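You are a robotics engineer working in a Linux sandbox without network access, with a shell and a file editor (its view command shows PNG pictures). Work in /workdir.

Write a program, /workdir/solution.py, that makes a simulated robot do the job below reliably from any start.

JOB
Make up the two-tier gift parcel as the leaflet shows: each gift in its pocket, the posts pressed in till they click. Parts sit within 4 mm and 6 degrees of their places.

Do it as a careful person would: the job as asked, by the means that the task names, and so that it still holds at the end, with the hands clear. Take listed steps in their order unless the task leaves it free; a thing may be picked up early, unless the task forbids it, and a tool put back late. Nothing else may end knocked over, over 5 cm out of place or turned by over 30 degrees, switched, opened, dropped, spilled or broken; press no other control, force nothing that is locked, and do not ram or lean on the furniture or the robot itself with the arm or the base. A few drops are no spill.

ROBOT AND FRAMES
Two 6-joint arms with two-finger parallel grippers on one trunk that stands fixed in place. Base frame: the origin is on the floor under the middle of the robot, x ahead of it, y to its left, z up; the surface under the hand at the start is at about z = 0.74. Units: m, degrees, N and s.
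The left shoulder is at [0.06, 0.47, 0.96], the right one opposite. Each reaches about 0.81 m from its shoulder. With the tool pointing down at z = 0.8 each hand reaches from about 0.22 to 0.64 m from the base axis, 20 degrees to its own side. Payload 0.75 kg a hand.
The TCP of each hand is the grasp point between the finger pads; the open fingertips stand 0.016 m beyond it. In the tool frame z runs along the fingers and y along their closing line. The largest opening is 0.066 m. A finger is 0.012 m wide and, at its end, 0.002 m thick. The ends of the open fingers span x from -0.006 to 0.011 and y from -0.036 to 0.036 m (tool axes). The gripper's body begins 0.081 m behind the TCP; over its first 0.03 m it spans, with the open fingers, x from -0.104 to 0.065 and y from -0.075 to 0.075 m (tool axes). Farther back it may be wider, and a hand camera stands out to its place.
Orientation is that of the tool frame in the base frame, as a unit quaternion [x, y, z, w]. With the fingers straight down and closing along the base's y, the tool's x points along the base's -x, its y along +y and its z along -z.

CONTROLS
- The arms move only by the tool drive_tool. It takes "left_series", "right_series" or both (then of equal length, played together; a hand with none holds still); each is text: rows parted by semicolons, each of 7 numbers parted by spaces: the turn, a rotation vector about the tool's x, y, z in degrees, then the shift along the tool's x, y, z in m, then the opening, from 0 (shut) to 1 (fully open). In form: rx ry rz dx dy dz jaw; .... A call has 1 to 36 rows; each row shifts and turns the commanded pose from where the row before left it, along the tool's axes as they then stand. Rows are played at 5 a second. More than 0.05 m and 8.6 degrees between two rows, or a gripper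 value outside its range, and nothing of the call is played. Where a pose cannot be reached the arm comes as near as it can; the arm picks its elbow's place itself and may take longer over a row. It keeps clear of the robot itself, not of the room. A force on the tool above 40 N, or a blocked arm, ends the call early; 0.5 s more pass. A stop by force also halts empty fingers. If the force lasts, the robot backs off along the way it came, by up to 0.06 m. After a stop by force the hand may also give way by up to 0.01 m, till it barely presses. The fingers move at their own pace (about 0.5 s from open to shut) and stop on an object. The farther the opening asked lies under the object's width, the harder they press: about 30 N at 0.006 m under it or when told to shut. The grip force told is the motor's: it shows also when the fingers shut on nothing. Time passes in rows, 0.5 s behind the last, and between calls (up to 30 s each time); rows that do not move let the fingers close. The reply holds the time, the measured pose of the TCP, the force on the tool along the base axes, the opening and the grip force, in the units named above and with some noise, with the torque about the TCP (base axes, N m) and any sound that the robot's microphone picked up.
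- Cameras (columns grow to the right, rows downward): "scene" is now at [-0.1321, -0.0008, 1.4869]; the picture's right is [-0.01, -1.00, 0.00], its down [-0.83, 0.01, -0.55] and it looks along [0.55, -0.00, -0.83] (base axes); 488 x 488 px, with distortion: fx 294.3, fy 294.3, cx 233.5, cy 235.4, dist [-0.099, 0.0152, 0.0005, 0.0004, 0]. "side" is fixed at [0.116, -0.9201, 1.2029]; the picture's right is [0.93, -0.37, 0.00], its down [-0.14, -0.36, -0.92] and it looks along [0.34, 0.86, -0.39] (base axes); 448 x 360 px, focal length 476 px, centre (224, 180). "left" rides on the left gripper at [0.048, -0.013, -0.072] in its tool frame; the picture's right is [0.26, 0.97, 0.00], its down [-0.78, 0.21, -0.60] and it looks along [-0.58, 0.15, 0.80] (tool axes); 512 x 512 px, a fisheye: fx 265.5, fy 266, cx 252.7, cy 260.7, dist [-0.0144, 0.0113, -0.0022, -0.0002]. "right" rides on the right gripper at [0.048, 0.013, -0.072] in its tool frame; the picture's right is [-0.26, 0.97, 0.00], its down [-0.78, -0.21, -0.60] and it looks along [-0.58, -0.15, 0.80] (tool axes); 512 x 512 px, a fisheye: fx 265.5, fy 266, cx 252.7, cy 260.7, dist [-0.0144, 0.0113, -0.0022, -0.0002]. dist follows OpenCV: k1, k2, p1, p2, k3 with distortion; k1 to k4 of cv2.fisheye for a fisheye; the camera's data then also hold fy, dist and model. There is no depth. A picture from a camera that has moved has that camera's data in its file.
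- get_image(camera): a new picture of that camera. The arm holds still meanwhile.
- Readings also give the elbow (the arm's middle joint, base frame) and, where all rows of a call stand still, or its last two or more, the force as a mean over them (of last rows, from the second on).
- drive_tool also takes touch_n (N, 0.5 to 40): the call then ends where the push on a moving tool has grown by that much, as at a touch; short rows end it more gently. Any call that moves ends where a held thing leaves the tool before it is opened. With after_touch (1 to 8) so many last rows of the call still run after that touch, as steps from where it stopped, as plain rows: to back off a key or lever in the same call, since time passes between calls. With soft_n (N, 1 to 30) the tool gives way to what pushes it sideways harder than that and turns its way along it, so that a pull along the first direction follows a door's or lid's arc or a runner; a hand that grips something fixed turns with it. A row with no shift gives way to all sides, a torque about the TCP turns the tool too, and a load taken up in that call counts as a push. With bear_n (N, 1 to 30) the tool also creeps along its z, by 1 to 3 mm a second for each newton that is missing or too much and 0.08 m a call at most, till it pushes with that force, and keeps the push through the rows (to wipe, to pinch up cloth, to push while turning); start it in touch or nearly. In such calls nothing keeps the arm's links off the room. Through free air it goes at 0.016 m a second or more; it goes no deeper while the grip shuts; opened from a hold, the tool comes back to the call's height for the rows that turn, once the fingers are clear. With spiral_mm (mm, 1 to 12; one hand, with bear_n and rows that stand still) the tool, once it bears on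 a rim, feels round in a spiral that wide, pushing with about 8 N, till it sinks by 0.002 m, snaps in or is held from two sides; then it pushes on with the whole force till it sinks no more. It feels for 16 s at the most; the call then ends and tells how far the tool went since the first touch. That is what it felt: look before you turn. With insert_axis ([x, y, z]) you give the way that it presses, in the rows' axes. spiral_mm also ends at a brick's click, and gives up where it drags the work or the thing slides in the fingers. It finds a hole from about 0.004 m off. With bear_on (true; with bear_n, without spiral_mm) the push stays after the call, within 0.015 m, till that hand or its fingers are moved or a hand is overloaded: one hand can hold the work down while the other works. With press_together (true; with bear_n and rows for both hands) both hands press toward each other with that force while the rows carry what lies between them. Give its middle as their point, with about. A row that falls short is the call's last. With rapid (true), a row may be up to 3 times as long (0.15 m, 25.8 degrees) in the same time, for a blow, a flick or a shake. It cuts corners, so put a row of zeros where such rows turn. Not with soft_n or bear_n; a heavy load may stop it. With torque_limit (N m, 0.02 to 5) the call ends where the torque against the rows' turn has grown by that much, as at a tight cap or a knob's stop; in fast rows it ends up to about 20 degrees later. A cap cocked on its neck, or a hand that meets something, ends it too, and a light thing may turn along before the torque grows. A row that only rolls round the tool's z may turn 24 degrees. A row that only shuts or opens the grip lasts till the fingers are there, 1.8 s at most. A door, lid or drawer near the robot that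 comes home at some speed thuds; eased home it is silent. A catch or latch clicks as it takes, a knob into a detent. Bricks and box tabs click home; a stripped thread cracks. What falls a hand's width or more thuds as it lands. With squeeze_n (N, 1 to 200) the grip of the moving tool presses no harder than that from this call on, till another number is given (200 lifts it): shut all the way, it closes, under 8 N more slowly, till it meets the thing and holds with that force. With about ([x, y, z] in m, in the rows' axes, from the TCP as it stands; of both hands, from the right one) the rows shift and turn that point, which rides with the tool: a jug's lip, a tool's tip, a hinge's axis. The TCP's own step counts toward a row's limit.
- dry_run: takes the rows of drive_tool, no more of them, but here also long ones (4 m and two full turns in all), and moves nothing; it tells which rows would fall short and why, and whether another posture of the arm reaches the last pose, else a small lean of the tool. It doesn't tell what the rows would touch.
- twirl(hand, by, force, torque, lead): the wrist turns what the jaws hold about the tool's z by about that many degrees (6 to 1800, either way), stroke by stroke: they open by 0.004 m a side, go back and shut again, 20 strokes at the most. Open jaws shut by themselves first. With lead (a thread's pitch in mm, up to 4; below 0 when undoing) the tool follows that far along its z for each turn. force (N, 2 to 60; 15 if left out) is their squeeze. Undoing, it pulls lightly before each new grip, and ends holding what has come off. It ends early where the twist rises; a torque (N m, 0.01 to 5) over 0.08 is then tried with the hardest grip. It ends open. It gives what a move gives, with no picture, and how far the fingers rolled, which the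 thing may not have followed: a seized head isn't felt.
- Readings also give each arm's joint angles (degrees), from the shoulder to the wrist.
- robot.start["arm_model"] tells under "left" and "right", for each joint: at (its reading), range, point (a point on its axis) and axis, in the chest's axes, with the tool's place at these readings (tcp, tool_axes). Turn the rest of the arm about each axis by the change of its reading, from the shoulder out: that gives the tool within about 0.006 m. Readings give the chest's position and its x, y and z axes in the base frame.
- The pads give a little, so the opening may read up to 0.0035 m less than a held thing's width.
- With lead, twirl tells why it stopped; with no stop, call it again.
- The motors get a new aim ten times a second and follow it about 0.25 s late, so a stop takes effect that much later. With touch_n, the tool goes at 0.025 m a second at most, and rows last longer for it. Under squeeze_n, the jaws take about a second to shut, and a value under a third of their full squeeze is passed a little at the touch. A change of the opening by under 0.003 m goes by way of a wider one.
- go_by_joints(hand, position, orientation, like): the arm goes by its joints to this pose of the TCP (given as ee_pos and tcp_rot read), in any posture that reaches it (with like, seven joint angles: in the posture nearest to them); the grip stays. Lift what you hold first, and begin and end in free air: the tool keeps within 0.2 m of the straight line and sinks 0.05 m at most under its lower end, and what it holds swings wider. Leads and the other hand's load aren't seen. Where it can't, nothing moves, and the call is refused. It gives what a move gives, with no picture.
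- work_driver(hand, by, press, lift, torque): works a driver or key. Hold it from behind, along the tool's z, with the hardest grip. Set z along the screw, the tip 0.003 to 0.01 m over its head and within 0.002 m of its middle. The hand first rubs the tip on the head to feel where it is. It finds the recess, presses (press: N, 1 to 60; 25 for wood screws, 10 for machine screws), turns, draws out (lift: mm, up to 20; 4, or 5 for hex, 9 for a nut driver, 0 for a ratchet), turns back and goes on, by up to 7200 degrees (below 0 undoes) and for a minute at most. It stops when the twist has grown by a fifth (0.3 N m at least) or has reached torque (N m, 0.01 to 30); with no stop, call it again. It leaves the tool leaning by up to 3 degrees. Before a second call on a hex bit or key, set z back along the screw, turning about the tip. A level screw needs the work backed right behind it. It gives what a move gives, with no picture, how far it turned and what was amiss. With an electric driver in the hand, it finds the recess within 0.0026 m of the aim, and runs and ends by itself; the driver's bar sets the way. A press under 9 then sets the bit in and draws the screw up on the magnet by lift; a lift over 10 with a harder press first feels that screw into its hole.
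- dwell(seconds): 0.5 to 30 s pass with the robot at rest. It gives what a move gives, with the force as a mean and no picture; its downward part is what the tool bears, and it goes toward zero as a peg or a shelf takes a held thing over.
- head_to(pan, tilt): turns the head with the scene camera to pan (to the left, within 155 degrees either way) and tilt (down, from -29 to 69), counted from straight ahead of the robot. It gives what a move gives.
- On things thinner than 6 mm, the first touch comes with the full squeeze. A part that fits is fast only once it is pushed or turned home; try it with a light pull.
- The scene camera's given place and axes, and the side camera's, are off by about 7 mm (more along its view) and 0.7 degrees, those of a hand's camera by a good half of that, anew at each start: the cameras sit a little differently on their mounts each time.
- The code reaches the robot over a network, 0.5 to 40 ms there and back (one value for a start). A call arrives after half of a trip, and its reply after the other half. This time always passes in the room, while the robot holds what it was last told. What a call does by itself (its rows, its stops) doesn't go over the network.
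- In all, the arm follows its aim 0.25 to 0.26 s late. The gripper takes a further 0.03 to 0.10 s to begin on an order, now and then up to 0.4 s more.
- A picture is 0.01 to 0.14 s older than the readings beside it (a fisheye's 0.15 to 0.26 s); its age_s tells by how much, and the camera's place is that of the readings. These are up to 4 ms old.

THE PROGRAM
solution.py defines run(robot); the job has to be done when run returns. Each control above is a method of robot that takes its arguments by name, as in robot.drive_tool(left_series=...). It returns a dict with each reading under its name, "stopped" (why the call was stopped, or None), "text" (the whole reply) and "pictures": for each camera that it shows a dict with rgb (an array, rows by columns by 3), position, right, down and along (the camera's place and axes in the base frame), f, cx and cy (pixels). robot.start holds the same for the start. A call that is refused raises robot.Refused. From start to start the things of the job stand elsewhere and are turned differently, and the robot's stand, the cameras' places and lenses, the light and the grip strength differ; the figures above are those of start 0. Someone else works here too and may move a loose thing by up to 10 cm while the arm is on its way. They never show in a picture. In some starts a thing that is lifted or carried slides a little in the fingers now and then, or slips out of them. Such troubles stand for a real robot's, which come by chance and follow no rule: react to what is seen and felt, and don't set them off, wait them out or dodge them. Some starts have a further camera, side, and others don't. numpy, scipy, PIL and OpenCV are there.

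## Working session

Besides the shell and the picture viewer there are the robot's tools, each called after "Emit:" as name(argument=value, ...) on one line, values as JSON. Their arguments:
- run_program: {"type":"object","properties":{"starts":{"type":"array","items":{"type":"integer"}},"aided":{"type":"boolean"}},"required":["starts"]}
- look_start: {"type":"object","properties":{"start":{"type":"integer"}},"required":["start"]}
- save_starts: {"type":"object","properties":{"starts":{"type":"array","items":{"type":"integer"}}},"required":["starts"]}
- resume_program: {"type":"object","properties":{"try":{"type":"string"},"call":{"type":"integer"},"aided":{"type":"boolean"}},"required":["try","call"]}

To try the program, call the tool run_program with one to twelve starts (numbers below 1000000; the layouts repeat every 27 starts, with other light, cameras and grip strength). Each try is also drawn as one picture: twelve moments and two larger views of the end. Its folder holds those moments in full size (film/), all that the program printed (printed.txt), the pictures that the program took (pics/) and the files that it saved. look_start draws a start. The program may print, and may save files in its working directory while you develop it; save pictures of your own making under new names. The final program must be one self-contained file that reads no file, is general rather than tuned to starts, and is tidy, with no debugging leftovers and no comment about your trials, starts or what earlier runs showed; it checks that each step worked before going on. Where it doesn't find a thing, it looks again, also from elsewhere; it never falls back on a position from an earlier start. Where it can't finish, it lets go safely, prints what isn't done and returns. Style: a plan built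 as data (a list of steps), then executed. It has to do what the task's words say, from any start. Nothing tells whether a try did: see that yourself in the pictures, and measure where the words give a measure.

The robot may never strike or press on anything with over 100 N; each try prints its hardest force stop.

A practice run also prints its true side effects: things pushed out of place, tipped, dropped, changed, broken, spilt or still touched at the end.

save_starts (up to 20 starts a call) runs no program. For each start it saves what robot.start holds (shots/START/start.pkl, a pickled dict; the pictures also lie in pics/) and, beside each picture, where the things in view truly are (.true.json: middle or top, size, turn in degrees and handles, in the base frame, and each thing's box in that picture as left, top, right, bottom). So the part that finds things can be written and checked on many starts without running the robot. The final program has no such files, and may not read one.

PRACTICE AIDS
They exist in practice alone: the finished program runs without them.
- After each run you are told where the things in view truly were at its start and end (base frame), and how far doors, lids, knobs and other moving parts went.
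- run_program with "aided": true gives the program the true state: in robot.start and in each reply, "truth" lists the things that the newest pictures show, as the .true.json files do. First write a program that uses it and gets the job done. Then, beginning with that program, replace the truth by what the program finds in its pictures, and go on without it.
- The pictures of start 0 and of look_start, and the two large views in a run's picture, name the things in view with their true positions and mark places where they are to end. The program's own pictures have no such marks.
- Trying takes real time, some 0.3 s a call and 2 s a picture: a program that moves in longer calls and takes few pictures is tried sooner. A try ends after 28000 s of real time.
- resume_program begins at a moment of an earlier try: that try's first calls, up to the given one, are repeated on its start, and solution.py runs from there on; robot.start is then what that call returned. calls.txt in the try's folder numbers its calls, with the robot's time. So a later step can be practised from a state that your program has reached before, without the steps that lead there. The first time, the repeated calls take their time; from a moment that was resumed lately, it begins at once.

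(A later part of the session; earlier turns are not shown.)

Emit:
run_program(starts=[123,124,125,126,127,128,129,130,131,132,133,134])

```text
start 123: the program ran to its end; ended at 2111 s after 1234 calls; force stops 0; side effects: none; picture: runs/042_start123/film.png
truly, at the start (base frame, m): large rattan tray middle [0.486, -0.106, 0.756], turned -88.0 degrees; tea carton middle [0.5, 0.288, 0.786], turned -148.0 degrees; coffee carton middle [0.611, 0.175, 0.786], turned 86.0 degrees; date carton middle [0.335, -0.062, 0.778], turned 146.0 degrees; small jam jar middle [0.485, 0.372, 0.768], turned 92.0 degrees; small honey jar middle [0.63, 0.281, 0.776], turned 108.0 degrees; small jam jar middle [0.595, 0.098, 0.776], turned -23.0 degrees; small honey jar middle [0.34, 0.216, 0.776], turned -96.0 degrees; small rattan tray middle [0.383, -0.404, 0.764], turned -90.0 degrees; sweet carton middle [0.356, 0.099, 0.775], turned -56.0 degrees; sweet carton middle [0.682, 0.166, 0.767], turned 99.0 degrees; sweet carton middle [0.393, 0.285, 0.775], turned 167.0 degrees; sweet carton middle [0.392, 0.377, 0.767], turned -145.0 degrees; sweet carton middle [0.694, 0.402, 0.767], turned 177.0 degrees; greeting sign middle [0.504, -0.499, 0.771], turned -90.0 degrees; rattan arch middle [0.598, -0.403, 0.8], turned -90.0 degrees
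truly, at the end (base frame, m): large rattan tray middle [0.39, -0.082, 0.756], turned -90.0 degrees; tea carton middle [0.426, -0.016, 0.784], turned 90.0 degrees; coffee carton middle [0.425, -0.083, 0.784], turned 90.0 degrees; date carton middle [0.425, -0.149, 0.784], turned -90.0 degrees; small jam jar middle [0.344, 0.008, 0.774], turned 64.0 degrees; small honey jar middle [0.34, -0.173, 0.774], turned 9.0 degrees; small jam jar middle [0.341, -0.112, 0.774], turned -38.0 degrees; small honey jar middle [0.343, -0.052, 0.774], turned -101.0 degrees; small rattan tray middle [0.425, -0.082, 0.86], turned -90.0 degrees; sweet carton middle [0.438, -0.158, 0.877], turned 180.0 degrees; sweet carton middle [0.437, -0.044, 0.877], turned 2.0 degrees; sweet carton middle [0.436, -0.081, 0.877], turned -90.0 degrees; sweet carton middle [0.438, -0.12, 0.877], turned -89.0 degrees; sweet carton middle [0.437, -0.006, 0.877], turned 91.0 degrees; greeting sign middle [0.395, -0.082, 0.873], turned 90.0 degrees; rattan arch middle [0.438, -0.088, 0.916], turned -97.0 degrees

start 124: the program ran to its end; ended at 1619 s after 939 calls; force stops 0; side effects: none; picture: runs/042_start124/film.png
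truly, at the start (base frame, m): large rattan tray middle [0.408, -0.008, 0.756], turned -176.0 degrees; tea carton middle [0.651, 0.287, 0.778], turned 173.0 degrees; coffee carton middle [0.384, 0.366, 0.786], turned 10.0 degrees; date carton middle [0.557, 0.137, 0.786], turned -14.0 degrees; small jam jar middle [0.382, 0.181, 0.776], turned 1.0 degrees; small honey jar middle [0.589, -0.035, 0.768], turned 166.0 degrees; small jam jar middle [0.336, 0.432, 0.768], turned 74.0 degrees; small honey jar middle [0.452, 0.279, 0.776], turned 80.0 degrees; small rattan tray middle [0.335, -0.326, 0.764], turned -90.0 degrees; sweet carton middle [0.385, 0.265, 0.775], turned -8.0 degrees; sweet carton middle [0.475, 0.467, 0.767], turned -97.0 degrees; sweet carton middle [0.57, 0.45, 0.767], turned 73.0 degrees; sweet carton middle [0.52, 0.308, 0.775], turned -174.0 degrees; sweet carton middle [0.635, 0.388, 0.754], turned -65.0 degrees; greeting sign middle [0.457, -0.445, 0.771], turned -90.0 degrees; rattan arch middle [0.552, -0.35, 0.8], turned -90.0 degrees
truly, at the end (base frame, m): large rattan tray middle [0.375, 0.024, 0.756], turned -180.0 degrees; tea carton middle [0.442, -0.011, 0.784], turned 180.0 degrees; coffee carton middle [0.375, -0.011, 0.784], turned 0.0 degrees; date carton middle [0.308, -0.011, 0.784], turned 0.0 degrees; small jam jar middle [0.345, 0.072, 0.774], turned -11.0 degrees; small honey jar middle [0.285, 0.072, 0.774], turned 84.0 degrees; small jam jar middle [0.466, 0.072, 0.774], turned 29.0 degrees; small honey jar middle [0.404, 0.074, 0.774], turned 73.0 degrees; small rattan tray middle [0.375, -0.011, 0.86], turned -179.0 degrees; sweet carton middle [0.452, -0.022, 0.877], turned 0.0 degrees; sweet carton middle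 [0.413, -0.022, 0.877], turned 92.0 degrees; sweet carton middle [0.376, -0.023, 0.877], turned 91.0 degrees; sweet carton middle [0.338, -0.023, 0.877], turned -179.0 degrees; sweet carton middle [0.299, -0.023, 0.877], turned -89.0 degrees; greeting sign middle [0.375, 0.02, 0.873], turned 1.0 degrees; rattan arch middle [0.375, -0.01, 0.902], turned -179.0 degrees

start 125: the program ran to its end; ended at 1431 s after 823 calls; force stops 0; side effects: none; picture: runs/042_start125/film.png
truly, at the start (base frame, m): large rattan tray middle [0.47, 0.006, 0.756], turned 26.0 degrees; tea carton middle [0.625, 0.407, 0.786], turned -22.0 degrees; coffee carton middle [0.59, 0.201, 0.786], turned -151.0 degrees; date carton middle [0.448, 0.382, 0.786], turned -170.0 degrees; small jam jar middle [0.399, 0.312, 0.776], turned 144.0 degrees; small honey jar middle [0.779, 0.389, 0.768], turned 169.0 degrees; small jam jar middle [0.312, 0.472, 0.768], turned -51.0 degrees; small honey jar middle [0.304, 0.213, 0.772], turned -15.0 degrees; small rattan tray middle [0.387, -0.3, 0.764], turned -90.0 degrees; sweet carton middle [0.377, 0.497, 0.767], turned 102.0 degrees; sweet carton middle [0.458, 0.182, 0.775], turned -91.0 degrees; sweet carton middle [0.548, 0.433, 0.775], turned 121.0 degrees; sweet carton middle [0.486, 0.263, 0.775], turned -58.0 degrees; sweet carton middle [0.533, 0.263, 0.775], turned 93.0 degrees; greeting sign middle [0.507, -0.395, 0.771], turned -90.0 degrees; rattan arch middle [0.602, -0.3, 0.8], turned -90.0 degrees
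truly, at the end (base frame, m): large rattan tray middle [0.386, 0.009, 0.756], turned -90.0 degrees; tea carton middle [0.42, 0.075, 0.784], turned -89.0 degrees; coffee carton middle [0.421, 0.01, 0.784], turned 90.0 degrees; date carton middle [0.422, -0.058, 0.784], turned -90.0 degrees; small jam jar middle [0.338, -0.021, 0.774], turned 136.0 degrees; small honey jar middle [0.337, 0.039, 0.774], turned 147.0 degrees; small jam jar middle [0.338, 0.099, 0.774], turned -10.0 degrees; small honey jar middle [0.338, -0.083, 0.774], turned 77.0 degrees; small rattan tray middle [0.42, 0.01, 0.86], turned -89.0 degrees; sweet carton middle [0.434, -0.066, 0.877], turned -179.0 degrees; sweet carton middle [0.432, -0.028, 0.877], turned -88.0 degrees; sweet carton middle [0.433, 0.01, 0.877], turned 1.0 degrees; sweet carton middle [0.432, 0.048, 0.877], turned 1.0 degrees; sweet carton middle [0.431, 0.086, 0.877], turned 0.0 degrees; greeting sign middle [0.389, 0.011, 0.873], turned -89.0 degrees; rattan arch middle [0.421, 0.011, 0.902], turned -89.0 degrees

start 126: the program ran to its end; ended at 1205 s after 586 calls; force stops 0; side effects: none; picture: runs/042_start126/film.png
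truly, at the start (base frame, m): large rattan tray middle [0.422, -0.048, 0.756], turned -92.0 degrees; tea carton middle [0.368, 0.183, 0.786], turned -179.0 degrees; coffee carton middle [0.64, 0.218, 0.778], turned -19.0 degrees; date carton middle [0.314, 0.365, 0.786], turned -69.0 degrees; small jam jar middle [0.426, 0.437, 0.768], turned 3.0 degrees; small honey jar middle [0.529, 0.442, 0.768], turned 46.0 degrees; small jam jar middle [0.525, 0.339, 0.776], turned 146.0 degrees; small honey jar middle [0.547, 0.214, 0.776], turned -180.0 degrees; small rattan tray middle [0.321, -0.401, 0.764], turned -104.0 degrees; sweet carton middle [0.447, 0.322, 0.775], turned 70.0 degrees; sweet carton middle [0.387, 0.298, 0.775], turned 179.0 degrees; sweet carton middle [0.571, 0.059, 0.767], turned 71.0 degrees; sweet carton middle [0.63, 0.16, 0.754], turned -54.0 degrees; sweet carton middle [0.427, 0.245, 0.775], turned -31.0 degrees; greeting sign middle [0.457, -0.445, 0.771], turned -90.0 degrees; rattan arch middle [0.552, -0.35, 0.8], turned -90.0 degrees
truly, at the end (base frame, m): large rattan tray middle [0.33, -0.02, 0.756], turned -90.0 degrees; tea carton middle [0.365, 0.045, 0.784], turned 90.0 degrees; coffee carton middle [0.366, -0.019, 0.784], turned -90.0 degrees; date carton middle [0.366, -0.086, 0.784], turned -90.0 degrees; small jam jar middle [0.428, 0.44, 0.768], turned 1.0 degrees; small honey jar middle [0.283, -0.11, 0.774], turned -5.0 degrees; small jam jar middle [0.283, -0.05, 0.774], turned 108.0 degrees; small honey jar middle [0.487, 0.05, 0.762], turned -180.0 degrees; small rattan tray middle [0.321, -0.401, 0.764], turned -104.0 degrees; sweet carton middle [0.447, 0.322, 0.775], turned 70.0 degrees; sweet carton middle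 [0.387, 0.298, 0.775], turned 179.0 degrees; sweet carton middle [0.571, 0.059, 0.767], turned 71.0 degrees; sweet carton middle [0.63, 0.16, 0.754], turned -54.0 degrees; sweet carton middle [0.427, 0.245, 0.775], turned -31.0 degrees; greeting sign middle [0.457, -0.445, 0.771], turned -90.0 degrees; rattan arch middle [0.552, -0.35, 0.8], turned -90.0 degrees

start 127: the program ran to its end; ended at 1510 s after 900 calls; force stops 0; side effects: none; picture: runs/042_start127/film.png
truly, at the start (base frame, m): large rattan tray middle [0.494, 0.0, 0.756], turned -94.0 degrees; tea carton middle [0.613, 0.461, 0.782], turned 78.0 degrees; coffee carton middle [0.335, 0.128, 0.778], turned -139.0 degrees; date carton middle [0.475, 0.525, 0.778], turned 41.0 degrees; small jam jar middle [0.493, 0.326, 0.776], turned 8.0 degrees; small honey jar middle [0.56, 0.296, 0.776], turned 71.0 degrees; small jam jar middle [0.339, 0.493, 0.768], turned 32.0 degrees; small honey jar middle [0.768, 0.389, 0.768], turned 9.0 degrees; small rattan tray middle [0.387, -0.3, 0.764], turned -90.0 degrees; sweet carton middle [0.434, 0.285, 0.775], turned -22.0 degrees; sweet carton middle [0.332, 0.065, 0.767], turned 180.0 degrees; sweet carton middle [0.625, 0.29, 0.775], turned 82.0 degrees; sweet carton middle [0.34, -0.099, 0.767], turned -81.0 degrees; sweet carton middle [0.647, 0.09, 0.767], turned -48.0 degrees; greeting sign middle [0.507, -0.395, 0.771], turned -90.0 degrees; rattan arch middle [0.602, -0.3, 0.8], turned -90.0 degrees
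truly, at the end (base frame, m): large rattan tray middle [0.381, -0.016, 0.756], turned -90.0 degrees; tea carton middle [0.416, 0.05, 0.784], turned -90.0 degrees; coffee carton middle [0.416, -0.017, 0.784], turned -89.0 degrees; date carton middle [0.417, -0.083, 0.784], turned 91.0 degrees; small jam jar middle [0.333, 0.074, 0.774], turned -15.0 degrees; small honey jar middle [0.333, -0.108, 0.774], turned 52.0 degrees; small jam jar middle [0.334, -0.047, 0.774], turned -13.0 degrees; small honey jar middle [0.335, 0.015, 0.774], turned -9.0 degrees; small rattan tray middle [0.417, -0.016, 0.86], turned -90.0 degrees; sweet carton middle [0.428, -0.091, 0.877], turned 90.0 degrees; sweet carton middle [0.43, -0.055, 0.877], turned 0.0 degrees; sweet carton middle [0.429, -0.015, 0.877], turned 0.0 degrees; sweet carton middle [0.429, 0.022, 0.877], turned -89.0 degrees; sweet carton middle [0.428, 0.059, 0.877], turned -90.0 degrees; greeting sign middle [0.385, -0.015, 0.873], turned -90.0 degrees; rattan arch middle [0.417, -0.017, 0.902], turned -90.0 degrees

start 128: the program ran to its end; ended at 1315 s after 800 calls; force stops 0; side effects: none; picture: runs/042_start128/film.png
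truly, at the start (base frame, m): large rattan tray middle [0.436, -0.098, 0.756], turned -94.0 degrees; tea carton middle [0.589, 0.024, 0.778], turned -2.0 degrees; coffee carton middle [0.749, 0.244, 0.778], turned 31.0 degrees; date carton middle [0.545, 0.274, 0.786], turned 145.0 degrees; small jam jar middle [0.363, 0.288, 0.776], turned -71.0 degrees; small honey jar middle [0.304, 0.384, 0.768], turned -96.0 degrees; small jam jar middle [0.295, 0.005, 0.768], turned 171.0 degrees; small honey jar middle [0.441, 0.307, 0.776], turned -155.0 degrees; small rattan tray middle [0.333, -0.498, 0.764], turned 100.0 degrees; sweet carton middle [0.498, 0.403, 0.767], turned 137.0 degrees; sweet carton middle [0.546, 0.101, 0.775], turned 2.0 degrees; sweet carton middle [0.279, 0.244, 0.775], turned -6.0 degrees; sweet carton middle [0.283, 0.169, 0.775], turned -1.0 degrees; sweet carton middle [0.36, 0.222, 0.775], turned -117.0 degrees; greeting sign middle [0.457, -0.495, 0.771], turned -90.0 degrees; rattan arch middle [0.552, -0.4, 0.8], turned -90.0 degrees
truly, at the end (base frame, m): large rattan tray middle [0.33, -0.076, 0.756], turned -90.0 degrees; tea carton middle [0.366, -0.009, 0.784], turned -90.0 degrees; coffee carton middle [0.365, -0.076, 0.784], turned 90.0 degrees; date carton middle [0.365, -0.141, 0.784], turned 90.0 degrees; small jam jar middle [0.283, 0.013, 0.774], turned -62.0 degrees; small honey jar middle [0.282, -0.045, 0.774], turned -103.0 degrees; small jam jar middle [0.284, -0.105, 0.774], turned -179.0 degrees; small honey jar middle [0.282, -0.167, 0.774], turned -142.0 degrees; small rattan tray middle [0.366, -0.075, 0.86], turned -89.0 degrees; sweet carton middle [0.379, -0.152, 0.877], turned -180.0 degrees; sweet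 carton middle [0.378, -0.037, 0.877], turned -91.0 degrees; sweet carton middle [0.379, -0.075, 0.877], turned 1.0 degrees; sweet carton middle [0.379, -0.114, 0.877], turned 90.0 degrees; sweet carton middle [0.377, 0.002, 0.877], turned -180.0 degrees; greeting sign middle [0.336, -0.074, 0.873], turned 90.0 degrees; rattan arch middle [0.367, -0.076, 0.902], turned -89.0 degrees

start 129: the program ran to its end; ended at 1253 s after 774 calls; force stops 0; side effects: none; picture: runs/042_start129/film.png
truly, at the start (base frame, m): large rattan tray middle [0.484, 0.006, 0.756], turned -92.0 degrees; tea carton middle [0.634, 0.12, 0.778], turned 171.0 degrees; coffee carton middle [0.436, 0.235, 0.786], turned 51.0 degrees; date carton middle [0.617, 0.364, 0.786], turned -4.0 degrees; small jam jar middle [0.631, 0.285, 0.776], turned 17.0 degrees; small honey jar middle [0.564, 0.492, 0.768], turned -99.0 degrees; small jam jar middle [0.302, 0.073, 0.768], turned -16.0 degrees; small honey jar middle [0.363, 0.493, 0.768], turned -44.0 degrees; small rattan tray middle [0.387, -0.3, 0.764], turned -90.0 degrees; sweet carton middle [0.318, -0.093, 0.767], turned 22.0 degrees; sweet carton middle [0.32, 0.148, 0.767], turned -145.0 degrees; sweet carton middle [0.487, 0.377, 0.775], turned 20.0 degrees; sweet carton middle [0.543, 0.355, 0.775], turned -30.0 degrees; sweet carton middle [0.686, 0.49, 0.767], turned -103.0 degrees; greeting sign middle [0.507, -0.395, 0.771], turned -90.0 degrees; rattan arch middle [0.602, -0.3, 0.8], turned -90.0 degrees
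truly, at the end (base frame, m): large rattan tray middle [0.382, 0.002, 0.756], turned -90.0 degrees; tea carton middle [0.415, 0.068, 0.784], turned 90.0 degrees; coffee carton middle [0.418, 0.002, 0.784], turned -90.0 degrees; date carton middle [0.418, -0.064, 0.784], turned -90.0 degrees; small jam jar middle [0.334, 0.09, 0.774], turned -56.0 degrees; small honey jar middle [0.335, -0.089, 0.774], turned -125.0 degrees; small jam jar middle [0.335, -0.029, 0.774], turned -11.0 degrees; small honey jar middle [0.333, 0.032, 0.774], turned -112.0 degrees; small rattan tray middle [0.418, 0.003, 0.86], turned -90.0 degrees; sweet carton middle [0.43, 0.079, 0.877], turned 0.0 degrees; sweet carton middle [0.431, -0.036, 0.877], turned -179.0 degrees; sweet carton middle [0.431, 0.002, 0.877], turned -89.0 degrees; sweet carton middle [0.43, 0.042, 0.877], turned -89.0 degrees; sweet carton middle [0.431, -0.074, 0.877], turned -180.0 degrees; greeting sign middle [0.386, 0.004, 0.873], turned -90.0 degrees; rattan arch middle [0.418, 0.003, 0.902], turned -89.0 degrees

start 130: the program ran to its end; ended at 1427 s after 857 calls; force stops 0; side effects: none; picture: runs/042_start130/film.png
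truly, at the start (base frame, m): large rattan tray middle [0.432, 0.055, 0.756], turned -90.0 degrees; tea carton middle [0.448, 0.547, 0.757], turned -168.0 degrees; coffee carton middle [0.403, 0.246, 0.786], turned -137.0 degrees; date carton middle [0.488, 0.332, 0.786], turned -159.0 degrees; small jam jar middle [0.293, 0.128, 0.768], turned 162.0 degrees; small honey jar middle [0.497, 0.572, 0.768], turned -127.0 degrees; small jam jar middle [0.31, 0.298, 0.776], turned 57.0 degrees; small honey jar middle [0.547, 0.402, 0.776], turned 52.0 degrees; small rattan tray middle [0.337, -0.25, 0.764], turned -90.0 degrees; sweet carton middle [0.573, 0.135, 0.767], turned -90.0 degrees; sweet carton middle [0.631, 0.398, 0.767], turned -132.0 degrees; sweet carton middle [0.667, 0.519, 0.767], turned -46.0 degrees; sweet carton middle [0.303, 0.483, 0.775], turned -65.0 degrees; sweet carton middle [0.344, 0.574, 0.767], turned -51.0 degrees; greeting sign middle [0.457, -0.345, 0.771], turned -90.0 degrees; rattan arch middle [0.552, -0.25, 0.8], turned -90.0 degrees
truly, at the end (base frame, m): large rattan tray middle [0.332, 0.042, 0.756], turned -90.0 degrees; tea carton middle [0.367, 0.108, 0.784], turned 90.0 degrees; coffee carton middle [0.369, 0.042, 0.784], turned 90.0 degrees; date carton middle [0.367, -0.024, 0.784], turned 91.0 degrees; small jam jar middle [0.286, 0.012, 0.774], turned -177.0 degrees; small honey jar middle [0.285, 0.072, 0.774], turned 161.0 degrees; small jam jar middle [0.284, 0.131, 0.774], turned 51.0 degrees; small honey jar middle [0.284, -0.047, 0.774], turned 29.0 degrees; small rattan tray middle [0.367, 0.043, 0.86], turned -89.0 degrees; sweet carton middle [0.379, -0.034, 0.877], turned -90.0 degrees; sweet carton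 middle [0.38, 0.005, 0.877], turned -179.0 degrees; sweet carton middle [0.381, 0.042, 0.877], turned -179.0 degrees; sweet carton middle [0.378, 0.082, 0.877], turned -179.0 degrees; sweet carton middle [0.379, 0.118, 0.877], turned -179.0 degrees; greeting sign middle [0.338, 0.043, 0.873], turned -89.0 degrees; rattan arch middle [0.367, 0.043, 0.902], turned -89.0 degrees

start 131: the program ran to its end; ended at 1425 s after 851 calls; force stops 0; side effects: none; picture: runs/042_start131/film.png
truly, at the start (base frame, m): large rattan tray middle [0.514, -0.004, 0.756], turned 1.0 degrees; tea carton middle [0.441, 0.364, 0.786], turned 168.0 degrees; coffee carton middle [0.319, 0.063, 0.757], turned 1.0 degrees; date carton middle [0.375, 0.278, 0.786], turned -31.0 degrees; small jam jar middle [0.307, 0.348, 0.773], turned -16.0 degrees; small honey jar middle [0.554, 0.176, 0.776], turned 129.0 degrees; small jam jar middle [0.756, 0.321, 0.768], turned -20.0 degrees; small honey jar middle [0.564, 0.372, 0.776], turned 92.0 degrees; small rattan tray middle [0.387, -0.35, 0.764], turned -90.0 degrees; sweet carton middle [0.441, 0.478, 0.767], turned -51.0 degrees; sweet carton middle [0.768, 0.386, 0.767], turned -40.0 degrees; sweet carton middle [0.401, 0.186, 0.775], turned 70.0 degrees; sweet carton middle [0.351, 0.473, 0.767], turned -177.0 degrees; sweet carton middle [0.636, 0.164, 0.775], turned -96.0 degrees; greeting sign middle [0.507, -0.445, 0.771], turned -90.0 degrees; rattan arch middle [0.602, -0.35, 0.8], turned -90.0 degrees
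truly, at the end (base frame, m): large rattan tray middle [0.414, -0.02, 0.756], turned -90.0 degrees; tea carton middle [0.45, 0.044, 0.784], turned 90.0 degrees; coffee carton middle [0.45, -0.022, 0.784], turned 90.0 degrees; date carton middle [0.449, -0.088, 0.784], turned 90.0 degrees; small jam jar middle [0.365, -0.051, 0.774], turned 94.0 degrees; small honey jar middle [0.365, -0.112, 0.774], turned 101.0 degrees; small jam jar middle [0.366, 0.071, 0.774], turned -130.0 degrees; small honey jar middle [0.365, 0.01, 0.774], turned 71.0 degrees; small rattan tray middle [0.449, -0.021, 0.86], turned -90.0 degrees; sweet carton middle [0.461, 0.054, 0.877], turned -180.0 degrees; sweet carton middle [0.461, 0.016, 0.877], turned -90.0 degrees; sweet carton middle [0.461, -0.022, 0.877], turned 90.0 degrees; sweet carton middle [0.462, -0.06, 0.877], turned -90.0 degrees; sweet carton middle [0.462, -0.098, 0.877], turned -180.0 degrees; greeting sign middle [0.419, -0.021, 0.873], turned -90.0 degrees; rattan arch middle [0.449, -0.021, 0.902], turned -89.0 degrees

start 132: the program ran to its end; ended at 1444 s after 844 calls; force stops 0; side effects: none; picture: runs/042_start132/film.png
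truly, at the start (base frame, m): large rattan tray middle [0.482, -0.095, 0.756], turned -90.0 degrees; tea carton middle [0.698, 0.307, 0.778], turned -5.0 degrees; coffee carton middle [0.618, 0.015, 0.778], turned 60.0 degrees; date carton middle [0.37, 0.172, 0.786], turned -62.0 degrees; small jam jar middle [0.482, 0.399, 0.768], turned -94.0 degrees; small honey jar middle [0.417, 0.288, 0.776], turned 30.0 degrees; small jam jar middle [0.3, 0.109, 0.772], turned -84.0 degrees; small honey jar middle [0.698, 0.247, 0.768], turned -169.0 degrees; small rattan tray middle [0.395, -0.382, 0.764], turned -96.0 degrees; sweet carton middle [0.322, -0.02, 0.767], turned 131.0 degrees; sweet carton middle [0.443, 0.176, 0.775], turned 8.0 degrees; sweet carton middle [0.678, 0.172, 0.767], turned -100.0 degrees; sweet carton middle [0.529, 0.243, 0.775], turned 88.0 degrees; sweet carton middle [0.505, 0.33, 0.775], turned 81.0 degrees; greeting sign middle [0.507, -0.495, 0.771], turned -90.0 degrees; rattan arch middle [0.602, -0.4, 0.8], turned -90.0 degrees
truly, at the end (base frame, m): large rattan tray middle [0.383, -0.076, 0.756], turned -89.0 degrees; tea carton middle [0.416, -0.008, 0.784], turned -89.0 degrees; coffee carton middle [0.417, -0.075, 0.784], turned -89.0 degrees; date carton middle [0.42, -0.142, 0.784], turned -89.0 degrees; small jam jar middle [0.334, 0.013, 0.774], turned -113.0 degrees; small honey jar middle [0.335, -0.047, 0.774], turned 30.0 degrees; small jam jar middle [0.335, -0.106, 0.774], turned 118.0 degrees; small honey jar middle [0.335, -0.166, 0.774], turned -171.0 degrees; small rattan tray middle [0.418, -0.074, 0.86], turned -89.0 degrees; sweet carton middle [0.432, -0.149, 0.877], turned 92.0 degrees; sweet carton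 middle [0.431, -0.113, 0.877], turned -89.0 degrees; sweet carton middle [0.431, -0.075, 0.877], turned -178.0 degrees; sweet carton middle [0.429, -0.036, 0.877], turned 2.0 degrees; sweet carton middle [0.429, 0.001, 0.877], turned 1.0 degrees; greeting sign middle [0.388, -0.074, 0.873], turned 91.0 degrees; rattan arch middle [0.419, -0.075, 0.902], turned -88.0 degrees

start 133: the program ran to its end; ended at 1242 s after 766 calls; force stops 0; side effects: none; picture: runs/042_start133/film.png
truly, at the start (base frame, m): large rattan tray middle [0.424, -0.104, 0.756], turned 15.0 degrees; tea carton middle [0.537, 0.102, 0.786], turned -93.0 degrees; coffee carton middle [0.621, 0.3, 0.782], turned -155.0 degrees; date carton middle [0.632, 0.4, 0.778], turned -18.0 degrees; small jam jar middle [0.285, 0.384, 0.768], turned -94.0 degrees; small honey jar middle [0.574, 0.198, 0.776], turned -147.0 degrees; small jam jar middle [0.332, 0.28, 0.776], turned 5.0 degrees; small honey jar middle [0.461, 0.235, 0.776], turned 69.0 degrees; small rattan tray middle [0.337, -0.4, 0.764], turned -90.0 degrees; sweet carton middle [0.279, 0.051, 0.767], turned 95.0 degrees; sweet carton middle [0.416, 0.159, 0.775], turned 8.0 degrees; sweet carton middle [0.555, 0.373, 0.767], turned 83.0 degrees; sweet carton middle [0.642, 0.124, 0.754], turned 178.0 degrees; sweet carton middle [0.649, 0.208, 0.767], turned -90.0 degrees; greeting sign middle [0.457, -0.495, 0.771], turned -90.0 degrees; rattan arch middle [0.552, -0.4, 0.8], turned -90.0 degrees
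truly, at the end (base frame, m): large rattan tray middle [0.334, -0.065, 0.756], turned -89.0 degrees; tea carton middle [0.367, 0.002, 0.784], turned -90.0 degrees; coffee carton middle [0.368, -0.064, 0.784], turned 91.0 degrees; date carton middle [0.371, -0.132, 0.784], turned -89.0 degrees; small jam jar middle [0.285, 0.023, 0.774], turned 155.0 degrees; small honey jar middle [0.289, -0.157, 0.774], turned -137.0 degrees; small jam jar middle [0.287, -0.098, 0.774], turned -9.0 degrees; small honey jar middle [0.286, -0.036, 0.774], turned 50.0 degrees; small rattan tray middle [0.369, -0.065, 0.86], turned -89.0 degrees; sweet carton middle [0.378, 0.012, 0.877], turned 91.0 degrees; sweet carton middle [0.383, -0.103, 0.877], turned 1.0 degrees; sweet carton middle [0.381, -0.064, 0.877], turned 1.0 degrees; sweet carton middle [0.381, -0.027, 0.877], turned -89.0 degrees; sweet carton middle [0.384, -0.141, 0.877], turned -179.0 degrees; greeting sign middle [0.339, -0.064, 0.873], turned 92.0 degrees; rattan arch middle [0.37, -0.065, 0.902], turned -88.0 degrees

start 134: the program ran to its end; ended at 2223 s after 1356 calls; force stops 0; side effects: none; picture: runs/042_start134/film.png
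truly, at the start (base frame, m): large rattan tray middle [0.481, -0.085, 0.756], turned -96.0 degrees; tea carton middle [0.653, 0.311, 0.757], turned -71.0 degrees; coffee carton middle [0.315, -0.063, 0.778], turned -39.0 degrees; date carton middle [0.651, 0.18, 0.778], turned -11.0 degrees; small jam jar middle [0.542, 0.199, 0.776], turned -43.0 degrees; small honey jar middle [0.29, 0.356, 0.772], turned -64.0 degrees; small jam jar middle [0.392, 0.293, 0.776], turned -90.0 degrees; small honey jar middle [0.44, 0.411, 0.768], turned 41.0 degrees; small rattan tray middle [0.35, -0.465, 0.764], turned 83.0 degrees; sweet carton middle [0.426, 0.142, 0.775], turned 24.0 degrees; sweet carton middle [0.473, 0.237, 0.775], turned 150.0 degrees; sweet carton middle [0.489, 0.372, 0.754], turned 176.0 degrees; sweet carton middle [0.285, 0.088, 0.775], turned 136.0 degrees; sweet carton middle [0.321, 0.16, 0.775], turned 177.0 degrees; greeting sign middle [0.461, -0.494, 0.771], turned -89.0 degrees; rattan arch middle [0.554, -0.397, 0.8], turned -89.0 degrees
truly, at the end (base frame, m): large rattan tray middle [0.339, -0.067, 0.756], turned -90.0 degrees; tea carton middle [0.374, -0.002, 0.784], turned -91.0 degrees; coffee carton middle [0.374, -0.068, 0.784], turned 88.0 degrees; date carton middle [0.374, -0.135, 0.784], turned -91.0 degrees; small jam jar middle [0.291, -0.098, 0.774], turned -85.0 degrees; small honey jar middle [0.29, -0.158, 0.774], turned 150.0 degrees; small jam jar middle [0.292, 0.022, 0.774], turned -123.0 degrees; small honey jar middle [0.29, -0.037, 0.774], turned -16.0 degrees; small rattan tray middle [0.373, -0.067, 0.86], turned -90.0 degrees; sweet carton middle [0.426, 0.142, 0.775], turned 24.0 degrees; sweet carton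 middle [0.386, -0.105, 0.877], turned -90.0 degrees; sweet carton middle [0.489, 0.372, 0.754], turned 176.0 degrees; sweet carton middle [0.505, 0.121, 0.775], turned 134.0 degrees; sweet carton middle [0.385, -0.144, 0.877], turned 90.0 degrees; greeting sign middle [0.461, -0.494, 0.771], turned -89.0 degrees; rattan arch middle [0.554, -0.397, 0.8], turned -89.0 degrees
```

```bash
cd /workdir/dev; python3 q.py 042_start123 042_start126 042_start134
```

```text
## 042_start123 18 rms 0.93 |70SITElar:R[0,0] |70-dat:L[6,6] |70SITElar:R[0,0] |112dat:L[0,0] |112dat:L[48,48] 1.2 |159cof:L[30,30] 0.2 |187tea:L[12,12] 
   <in hand 1 0.77 [-0.9 1.3 6. 0.3 0.7 0.5] w 32.4 loose #23> -0.2 |216hon:L[42,42] 
   <in hand 1 0.18 [-0.4 0.2 0.5 0. -0.8 -0. ] w 42.2 #27> 2.6 |256jam:L[24,24] 0.5 |291hon:L[6,6] 2.5 |322jam:L[0,0] 1.4 |352pos:R[18,18] * 0.4 |390pos:R[12,12] p1.2 * + |426pos:R[0,0] * 1.5 |462pos:R[0,0] * 1.5 |512sma:R[0,0] 
   <refit large tray 2 0.00 [-0. -0.3 -0.2 0. -0. 0. ] #99> 2.4 |544blu:L[18,18] |544blu:R[42,42] 1.6 |597pin:L[45,42] 1.5 |628ora:L[35,36] 2.0 |659pin:L[37,36] <at grasp [4.4 -3.4 6.5 -0.8 -1. 0. ] [0.1 -0.1 -0.3 -0.2 -0.4 0.3] F 2.1> pppp0.8 |725blu:L[18,18] 0.5 |751sig:R[0,0] 
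   <in hand 1 0.13 [1.2 -0.4 -0. 0. 0.1 -0.2] w 2.1 #134> 1.4 |789arc:R[2,0] 0.7 
  !! Could not set the arch in its holes: the right arm fell short.
 
   <sits orange sweet 1 0.12 [-0.2 -0.3 0.1 -0. 0. 0.1] #153> 
   <sits orange sweet 1 0.12 [-0.2 -0.3 0.1 -0. 0. 0.1] #154> 
   <refit orange sweet 1 0.12 [-0.1 -0.1 0. -0.1 0.1 0.1] #155> (orange 0.50 l115) 
  !! Could not put the sweets in the small tray: no way is found to bring the orange sweet carton to its place.
 
   <refit small tray 3 0.16 [0.2 0.5 -0.1 0. -0. -0. ] #160> 
  !! contents [np.True_, np.True_, np.True_, np.False_, np.True_, np.True_]
 
   <refit orange sweet 2 0.10 [-0. -0.2 0.1 0.1 0.2 0.4] #168> (orange 0.49 l33) |890ora:L[44,24] 
   <refit orange sweet 1 0.00 [-0.6 -0.3 0. 0. -0. 0.1] #170> 
  !! Could not put the sweets in the small tray: the orange sweet carton has moved.
 |929ora:R[18,18] 
   <in hand 1 0.00 [-0. -0. -0. 0. -0. 0.] w 26.7 #179> 
  !! sought in hand 0.00
 
   <in hand 3 0.19 [0.7 0.9 0.6 -0.1 0.4 -0. ] w 26.7 0 0 #183> ppppp16.4 
   <in hand 1 0.00 [-0. 0. -0. -0. -0. 0.] w 26.7 #186> 
  !! sought in hand 0.00
 
   <in hand 3 0.15 [0.2 0. 0.5 -0. 0.4 -0. ] w 26.7 0 0 #190> ppppp16.4 
   <in hand 1 0.00 [0.1 0.1 0.1 -0. 0.1 -0. ] w 26.7 #193> 
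   <in hand 3 0.51 [-4. -0.1 13.1 -0.4 -2.3 0.3] w 26.7 loose 60 119 [-0.4 -1.1 -0.1] [-0.1 0.5 0.4] [0. -1.5 -1.4] #197> p2.5 
   <sits arch 4 0.15 [9.4 -2.9 15.8 1.1 14.8 -6.8] loose #206> 
   <sits arch 4 0.15 [9.4 -2.9 15.8 1.1 14.8 -6.8] loose #207> 
   <refit arch 4 0.58 [1.9 -2.8 -1.7 -2.2 -14.2 -4.7] loose #208> 
  !! Could not check the upper tier: the arch does not sit in its place.
 
   <sits orange sweet 1 0.00 [0.3 0.4 -0.1 -0.1 0. -0. ] #219> 
   <sits orange sweet 1 0.00 [0.3 0.4 -0.1 -0.1 0. -0. ] #220> 
   <refit orange sweet 1 0.19 [0. 0.2 -0.2 0. -0.1 -0.1] #221> (orange 0.52 l90) 
  !! Could not put the sweets in the small tray: no way is found to bring the orange sweet carton to its place.
 
   <refit orange sweet 1 0.00 [-0.2 0.2 0.1 0.1 0. -0.3] #230> (orange 0.55 l73) 
  !! Could not put the sweets in the small tray: no way is found to bring the orange sweet carton to its place.
 
   <sits pink sweet 1 0.00 [-0.1 -0.1 0. -0. 0. 0. ] #237> 
   <sits pink sweet 1 0.00 [-0.1 -0.1 0. -0. 0. 0. ] #238> 
  !! Could not put the sweets in the small tray: no way is found to bring the orange sweet carton to its place.
 
   <refit pink sweet 1 0.00 [0.6 0.6 0.2 0.2 -0.2 -0.1] #251> 
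   <refit orange sweet 2 0.04 [-0.5 -0.4 0.1 0. 0.3 -0. ] #253> (orange 0.52 l90) (pink 0.33 l0) CP 1234 end t 2110.8 cpu 244 00:15:20
## 042_start126 18 rms 1.66 (pink 0.55 l90) |77SITElar:R[0,0] |97dat:L[19,18] 
   <in hand 1 0.67 [-1.2 3.4 0.5 1.1 0.8 1. ] w 32.4 loose #9> 0.3 |125cof:L[12,12] 
   <in hand 1 0.16 [1.6 0.9 -0.7 0.1 -0.5 0.2] w 32.7 #13> ppppp17.0 
   <in hand 1 0.57 [-3.6 3.4 2.2 0.8 -0.1 1.4] w 32.6 loose #20> 0.2 |216tea:L[0,0] p1.6 |247hon:L[6,6] 
  !! Could not put the jars in the front row: the fingers missed the honey jar.
 |283hon:L[6,6] 
   <in hand 1 0.00 [-0.4 0. -0.3 0. -0.1 -0. ] w 38.9 #65> 1.5 |318jam:L[0,0] 
  !! Could not put the jars in the front row: the fingers missed the jam jar.
 
   <refit blue sweet 3 0.19 [0.1 0.3 0.5 -0. 0.1 0.4] #103> (blue 0.38 l0) |355jam:L[6,6] 
  !! Could not put the jars in the front row: the fingers missed the jam jar.
 |392jam:L[18,18] 
   <in hand 1 0.00 [-0.1 0. 0.2 -0. 0.1 0. ] w 41.5 #146> 3.1 |429hon:L[12,12] 
  !! Could not put the jars in the front row: stopped in row 9 (left hand): the held thing left the tool; the commanded pose is now the measured one.
 
   <refit post 2 0.00 [1. -0. -0.2 -0.1 0. -0. ] #165> 
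   <refit honey jar 5 0.01 [1.3 -2.5 1. 0. 0. 0.1] #180> 
   <sits jam jar 3 0.13 [1. 0.1 0.1 -0.1 0.3 -0. ] #182> 
   <sits jam jar 3 0.13 [1. 0.1 0.1 -0.1 0.3 -0. ] #183> 
   <refit jam jar 2 0.11 [0.9 -1.8 -3.8 0.1 -0.3 -0. ] #184> (honey 0.43 l91) |489hon:L[11,12] 
   <in hand 1 0.00 [-0.5 0.3 -0.6 0. 0.1 0.1] w 40.0 #189> 
  !! sought in hand 0.00
 
   <in hand 3 0.07 [-0.6 0.5 -0.5 0. -0.2 0. ] w 40.0 #190> |489hon:R[48,42] 
  !! Could not put the jars in the front row: the right arm fell short.
 CP 586 end t 1205.1 cpu 226 00:03:21
## 042_start134 18 rms 0.98 (tea 0.67 l90) (orange 0.49 l90) (honey 0.39 l12) |70SITElar:R[0,0] |70-cof:L[6,6] 
   <refit coffee 1 0.51 [4.7 -4.9 -3. -9.3 -8.5 -2.3] looseloose #7> |70SITElar:R[0,0] |70-pin:L[1,0] |70SITElar:R[0,0] |132dat:L[30,30] 1.0 |167cof:L[4,12] 
   <in hand 3 0.44 [-0.4 0.2 -6.1 -7.2 1. -2.1] w 32.8 loose 415 564 [0.6 0.2 -0.1] [0.2 0.3 -0.2] [-0.5 -0.7 0.5] #23> ppppp17.7 
   <in hand 1 0.00 [-0. 0.5 0.1 0.2 -0.1 0.1] w 32.3 #26> ppppp17.1 ppppp16.9 ppppp17.5 ppppp17.5 
  !! Could not put the cartons in the back row: the coffee carton does not go in.
 
   <refit coffee 3 0.60 [-0.2 -11.5 -9.3 9.8 9.9 -1.3] loose #63> 
   <refit jam jar 6 0.00 [-0.3 1. 0.8 0.3 -0.3 0. ] #75> |433cof:L[18,18] 2.9 |468tea:L[18,18] |468tea:L[42,48] |468tea:L[0,0] -0.4 |536hon:L[18,30] ppppp13.0 ppppp12.9 ppppp17.3 ppppp13.5 ppppp15.1 
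  !! Could not put the jars in the front row: the honey jar does not go in.
 
  !! Could not find the parts: the left arm finds no clear way.
 |805hon:L[19,30] 1.0 |844jam:L[12,12] 0.9 |871hon:L[6,6] 0.8 |901jam:L[6,6] 0.7 |931pos:R[18,18] * pp-0.1 |973pos:R[6,6] 
  !! ASTRAY [0. -1.3 -1.2 -0.2 0.7 -0.2]
 * -0.4 |1011pos:R[0,0] 
   <in hand 1 0.16 [0.6 -0.8 -0.1 0.3 0.2 -0. ] w 12.2 #212> * 0.5 |1047pos:R[0,0] * 0.3 
   <refit large tray 4 0.19 [-0.7 0.1 0.2 -0.1 -0. -0. ] #228> |1097sma:R[0,0] 0.5 |1136blu:L[42,42] 
  !! Could not put the sweets in the small tray: the left arm fell short.
 |1173blu:L[42,42] <at grasp [1. 4.1 0.6 0.7 -0.3 0.2] [-0. 0.1 0.4 -0.1 0.5 0.4] F 2.1> 0.6 |1202pin:L[30,30] 0.5 |1233ora:L[42,48] 
  !! Could not put the sweets in the small tray: the left arm finds no clear way.
 |1263ora:L[42,48] 
  !! Could not put the sweets in the small tray: the left arm finds no clear way.
 |1294ora:L[42,48] 
  !! Could not put the sweets in the small tray: the left arm finds no clear way.
 |1325ora:L[42,48] 
  !! Could not put the sweets in the small tray: the left arm finds no clear way.
 CP 1356 end t 2223.3 cpu 234 00:16:30
```

```bash
cd /workdir/runs/042_start123; grep -n "FILL arch" -A32 out.txt | cut -c1-170 | tail -22; sed -n '812,822p' calls.txt | cut -c1-260
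```

```text
798-     shot 145
799-  in hand 3 0.53 [-0.7  0.4 -0.7  1.8 -0.2 -0.2] w 10.7  86 136 [-0.2 -0.6 -0.3] [ 0.  -0.5  0.8] [-0.3  0.  -1.7]
800-     shot 146
801-     shot 147
802-     shot 148
803-   land h8.1 [1.4 0.4] [ 0.1 -1.7  0.1] F [-2.8, -2.2, -0.7] [-0.6 -0.4]
804-   land h7.3 [1.5 0.4] [ 0.2 -1.7  0.1] F [2.4, 2.9, 3.1] [-0.4 -0.5]
805-   land h5.4 [ 0.2 -0.6] [ 0.2 -1.5  0.1] F [-5.7, -5.4, -1.3] [-0.1 -1. ]
806-   land h5.3 [ 0.7 -0.9] [ 0.2 -1.5  0.1] F [0.1, 0.4, 0.6] [ 0.  -0.9]
807-   land h1.4 [-0.7  0.4] [ 0.4 -1.1 -0.1] F [-4.5, -5.6, -1.1] [-0.4 -0.6]
808-   land h1.2 [-0.6  0.4] [ 0.6 -0.9 -0.1] F [-5.7, -6.2, -1.7] [-0.3 -0.7]
809-   land h1.2 [-0.5  0.4] [ 0.6 -0.9 -0.1] F [-4.8, -5.2, -1.5] [-0.3 -0.6]
810-   land h1.3 [-0.1  0.1] [ 0.6 -0.9 -0.1] F [-2.8, -1.9, 0.6] [-0.4 -0.6]
811-   land h1.2 [0.  0.1] [ 0.6 -0.9 -0.1] F [-3.3, -2.0, 0.8] [-0.2 -0.6]
812-   land h0.8 [0.6 0.6] [ 0.7 -1.  -0.1] F [1.5, 2.3, 3.2] [ 0.1 -0.7]
813-   land h-3.9 [-0.5 -0.6] [ 0.2 -0.5 -0.2] F [-6.7, -6.4, -1.8] [-0.6 -0.5]
814-   land h-5.2 [-0.6 -0.6] [ 0.2 -0.5  0.4] F [-7.0, -5.1, -1.6] [-0.4 -0.5]
815-   land h-6.2 [-0.9 -0.7] [ 0.1 -0.4  0.9] F [-2.3, -2.1, 2.5] [-0.1 -0.5]
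816-   land h-9.0 [-0.5 -0.6] [ 0.  -0.3  1.7] F [-4.5, -2.4, 2.4] [-0.1 -0.6]
817-   land h-13.1 [-0.4 -1. ] [-0.3  0.   2.2] F [-8.5, -6.0, 0.5] [-0.4 -0.3]
818-   land h-13.6 [ 0.  -1.2] [-0.3  0.   2.9] F [-6.6, -6.4, 1.8] [-0.1 -0.4]
819-   land h-13.5 [ 1.4 -1.6] [-0.4 -0.1  3.7] F [-7.5, -6.5, 4.4] [ 0.1 -0. ]
812 1287.1 s drive_tool
813 1287.8 s drive_tool
814 1288.5 s drive_tool
815 1289.3 s drive_tool
816 1290.0 s drive_tool
817 1290.7 s drive_tool
818 1291.4 s drive_tool
819 1292.1 s drive_tool
820 1292.9 s drive_tool
821 1293.6 s drive_tool
822 1294.3 s drive_tool
```

```bash
cd /workdir/dev; cat s.py; cat o.sh; cat e.py; ls ../runs/042_start123 ../runs/042_start123/film
```

```text
# usage: s.py RUN shot.. [z=scale] [c=cols] [crop=px]
from off import *
run=glob.glob('/workdir/runs/%s*'%sys.argv[1])[0]; o=dict(a.split('=') for a in sys.argv[2:] if '=' in a); ims=[]
for n in [a for a in sys.argv[2:] if '=' not in a]:
    v,text,items,scr=load_state('%s/shots/%03d.pkl'%(run,int(n))); box=None
    if 'crop' in o:
        c=int(o['crop']); u=v.project(carry(items[0][1],[0,0,float(o.get('dz',0))*1e-3])); u=np.clip(u,c,512-c); box=(u[0]-c,u[1]-c,u[0]+c,u[1]+c)
    ims.append(draw(v,[(*it,c) for it,c in zip(items,[(255,0,255),(255,255,0),(0,0,255),(0,255,255)]) ][::-1] if o.get('raw')is None else [],float(o.get('z',1)),box,float(o.get('g',1)),n+' '+text))
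sheet(ims,int(o.get('c',3)))
# usage: o.sh RUN [from-pattern]
for d in /workdir/runs/$1*; do echo "## $d"; sed -n "/${2:-.}/,\$p" $d/out.txt | grep -v '   land h\|  find ' | awk '/^     shot/{printf " #%s",$2;next}{printf "\n%s",substr($0,1,150)}' | sed 's/  */ /g; s/\[ /[/g'; echo; done
import cv2,sys,glob,numpy as np
cv2.imwrite('/workdir/tmp/m.png',np.vstack([np.hstack([i[600:,120:520],i[600:,760:1160]]) for r in sys.argv[1:] for f in glob.glob('/workdir/runs/%s*/film.png'%r) for i in [cv2.imread(f)]]))
../runs/042_start123:
calls.txt
cp
cp_t
film
film.png
out.txt
pics
printed.txt
shots
solution.py
survey_1138.pkl
survey_1168.pkl
survey_1198.pkl
survey_1228.pkl
survey_1234.pkl
survey_70.pkl
survey_854.pkl
survey_860.pkl
survey_890.pkl
survey_923.pkl
survey_929.pkl

../runs/042_start123/film:
00_0s.png
01_56s.png
02_101s.png
03_207s.png
04_326s.png
05_498s.png
06_694s.png
07_958s.png
08_1181s.png
09_1472s.png
10_1729s.png
11_2111s.png
```

```bash
cd /workdir/runs/042_start123; sed -n '792,797p;820,850p' out.txt | cut -c1-170; cd ../../dev; python3 s.py 042_start123 145 153 206 160 z=1 c=4 raw=1 crop=170
```

```text
  in hand 1 0.23 [0.3 0.9 0.4 0.  0.2 0.2] w 10.7 
     shot 142
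  refit small tray 1 0.33 [ 0.3 -0.   0.1 -0.  -0.  -0. ]  unsettled
     shot 143
  refit small tray 3 0.43 [0.2 0.3 0.  0.  0.  0.1]  unsettled
     shot 144
   land h-13.9 [ 3.2 -1.2] [-0.4 -0.4  4.6] F [-1.5, -0.8, 8.1] [0.3 0. ]
  LANDED arch short 0.7 [ 2.4 -0.6  0.7 -0.4 -0.4  4.6]
Could not set the arch in its holes: the right arm fell short.
== CP 828 find the parts t 1305.3 cpu 130 00:04:04
  refit small tray 2 0.47 [-0.1 -0.9  0.   0.  -0.   0.1]  unsettled
     shot 149
     shot 150
  sits sign 2 0.57 [-0.9  0.1  0.4 -0.1 -0.1  0.6] 
     shot 151
  sits blue sweet carton 2 0.37 [ 1.3 -0.5 -0.3  0.   0.1  0.3] 
     shot 152
  sits orange sweet carton 1 0.12 [-0.2 -0.3  0.1 -0.   0.   0.1] 
     shot 153
  sits orange sweet carton 1 0.12 [-0.2 -0.3  0.1 -0.   0.   0.1] 
     shot 154
  refit orange sweet carton 1 0.12 [-0.1 -0.1  0.  -0.1  0.1  0.1]  unsettled
     shot 155
  sits blue sweet carton 1 0.58 [-0.1 -0.1 -0.1  0.   0.   0.1] 
     shot 156
  sits arch 2 0.53 [-0.7  0.2 -0.1  0.4  1.2 -3.5] 
     shot 157
  sits pink sweet carton 1 0.43 [-0.   0.  -0.1 -0.   0.1  0.1] 
     shot 158
  sits pink sweet carton 2 0.39 [ 0.9 -0.2 -0.1 -0.2  0.  -0. ] 
     shot 159
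  find orange sweet carton 0.11 [426.8 -87.2 887.2] lean 72 
  find orange sweet carton 0.05 [444.6 -98.4 906.2] lean 30 
  find orange sweet carton 0.05 [410.  -69.2 925.5] lean 29 
  find orange sweet carton 0.23 [426.2 -87.1 885.9] lean 74 
  find orange sweet carton 0.06 [419.8 -76.  927.9] lean 22 
  find orange sweet carton 0.50 [441.5 -82.9 877.3] lean 115 +
```

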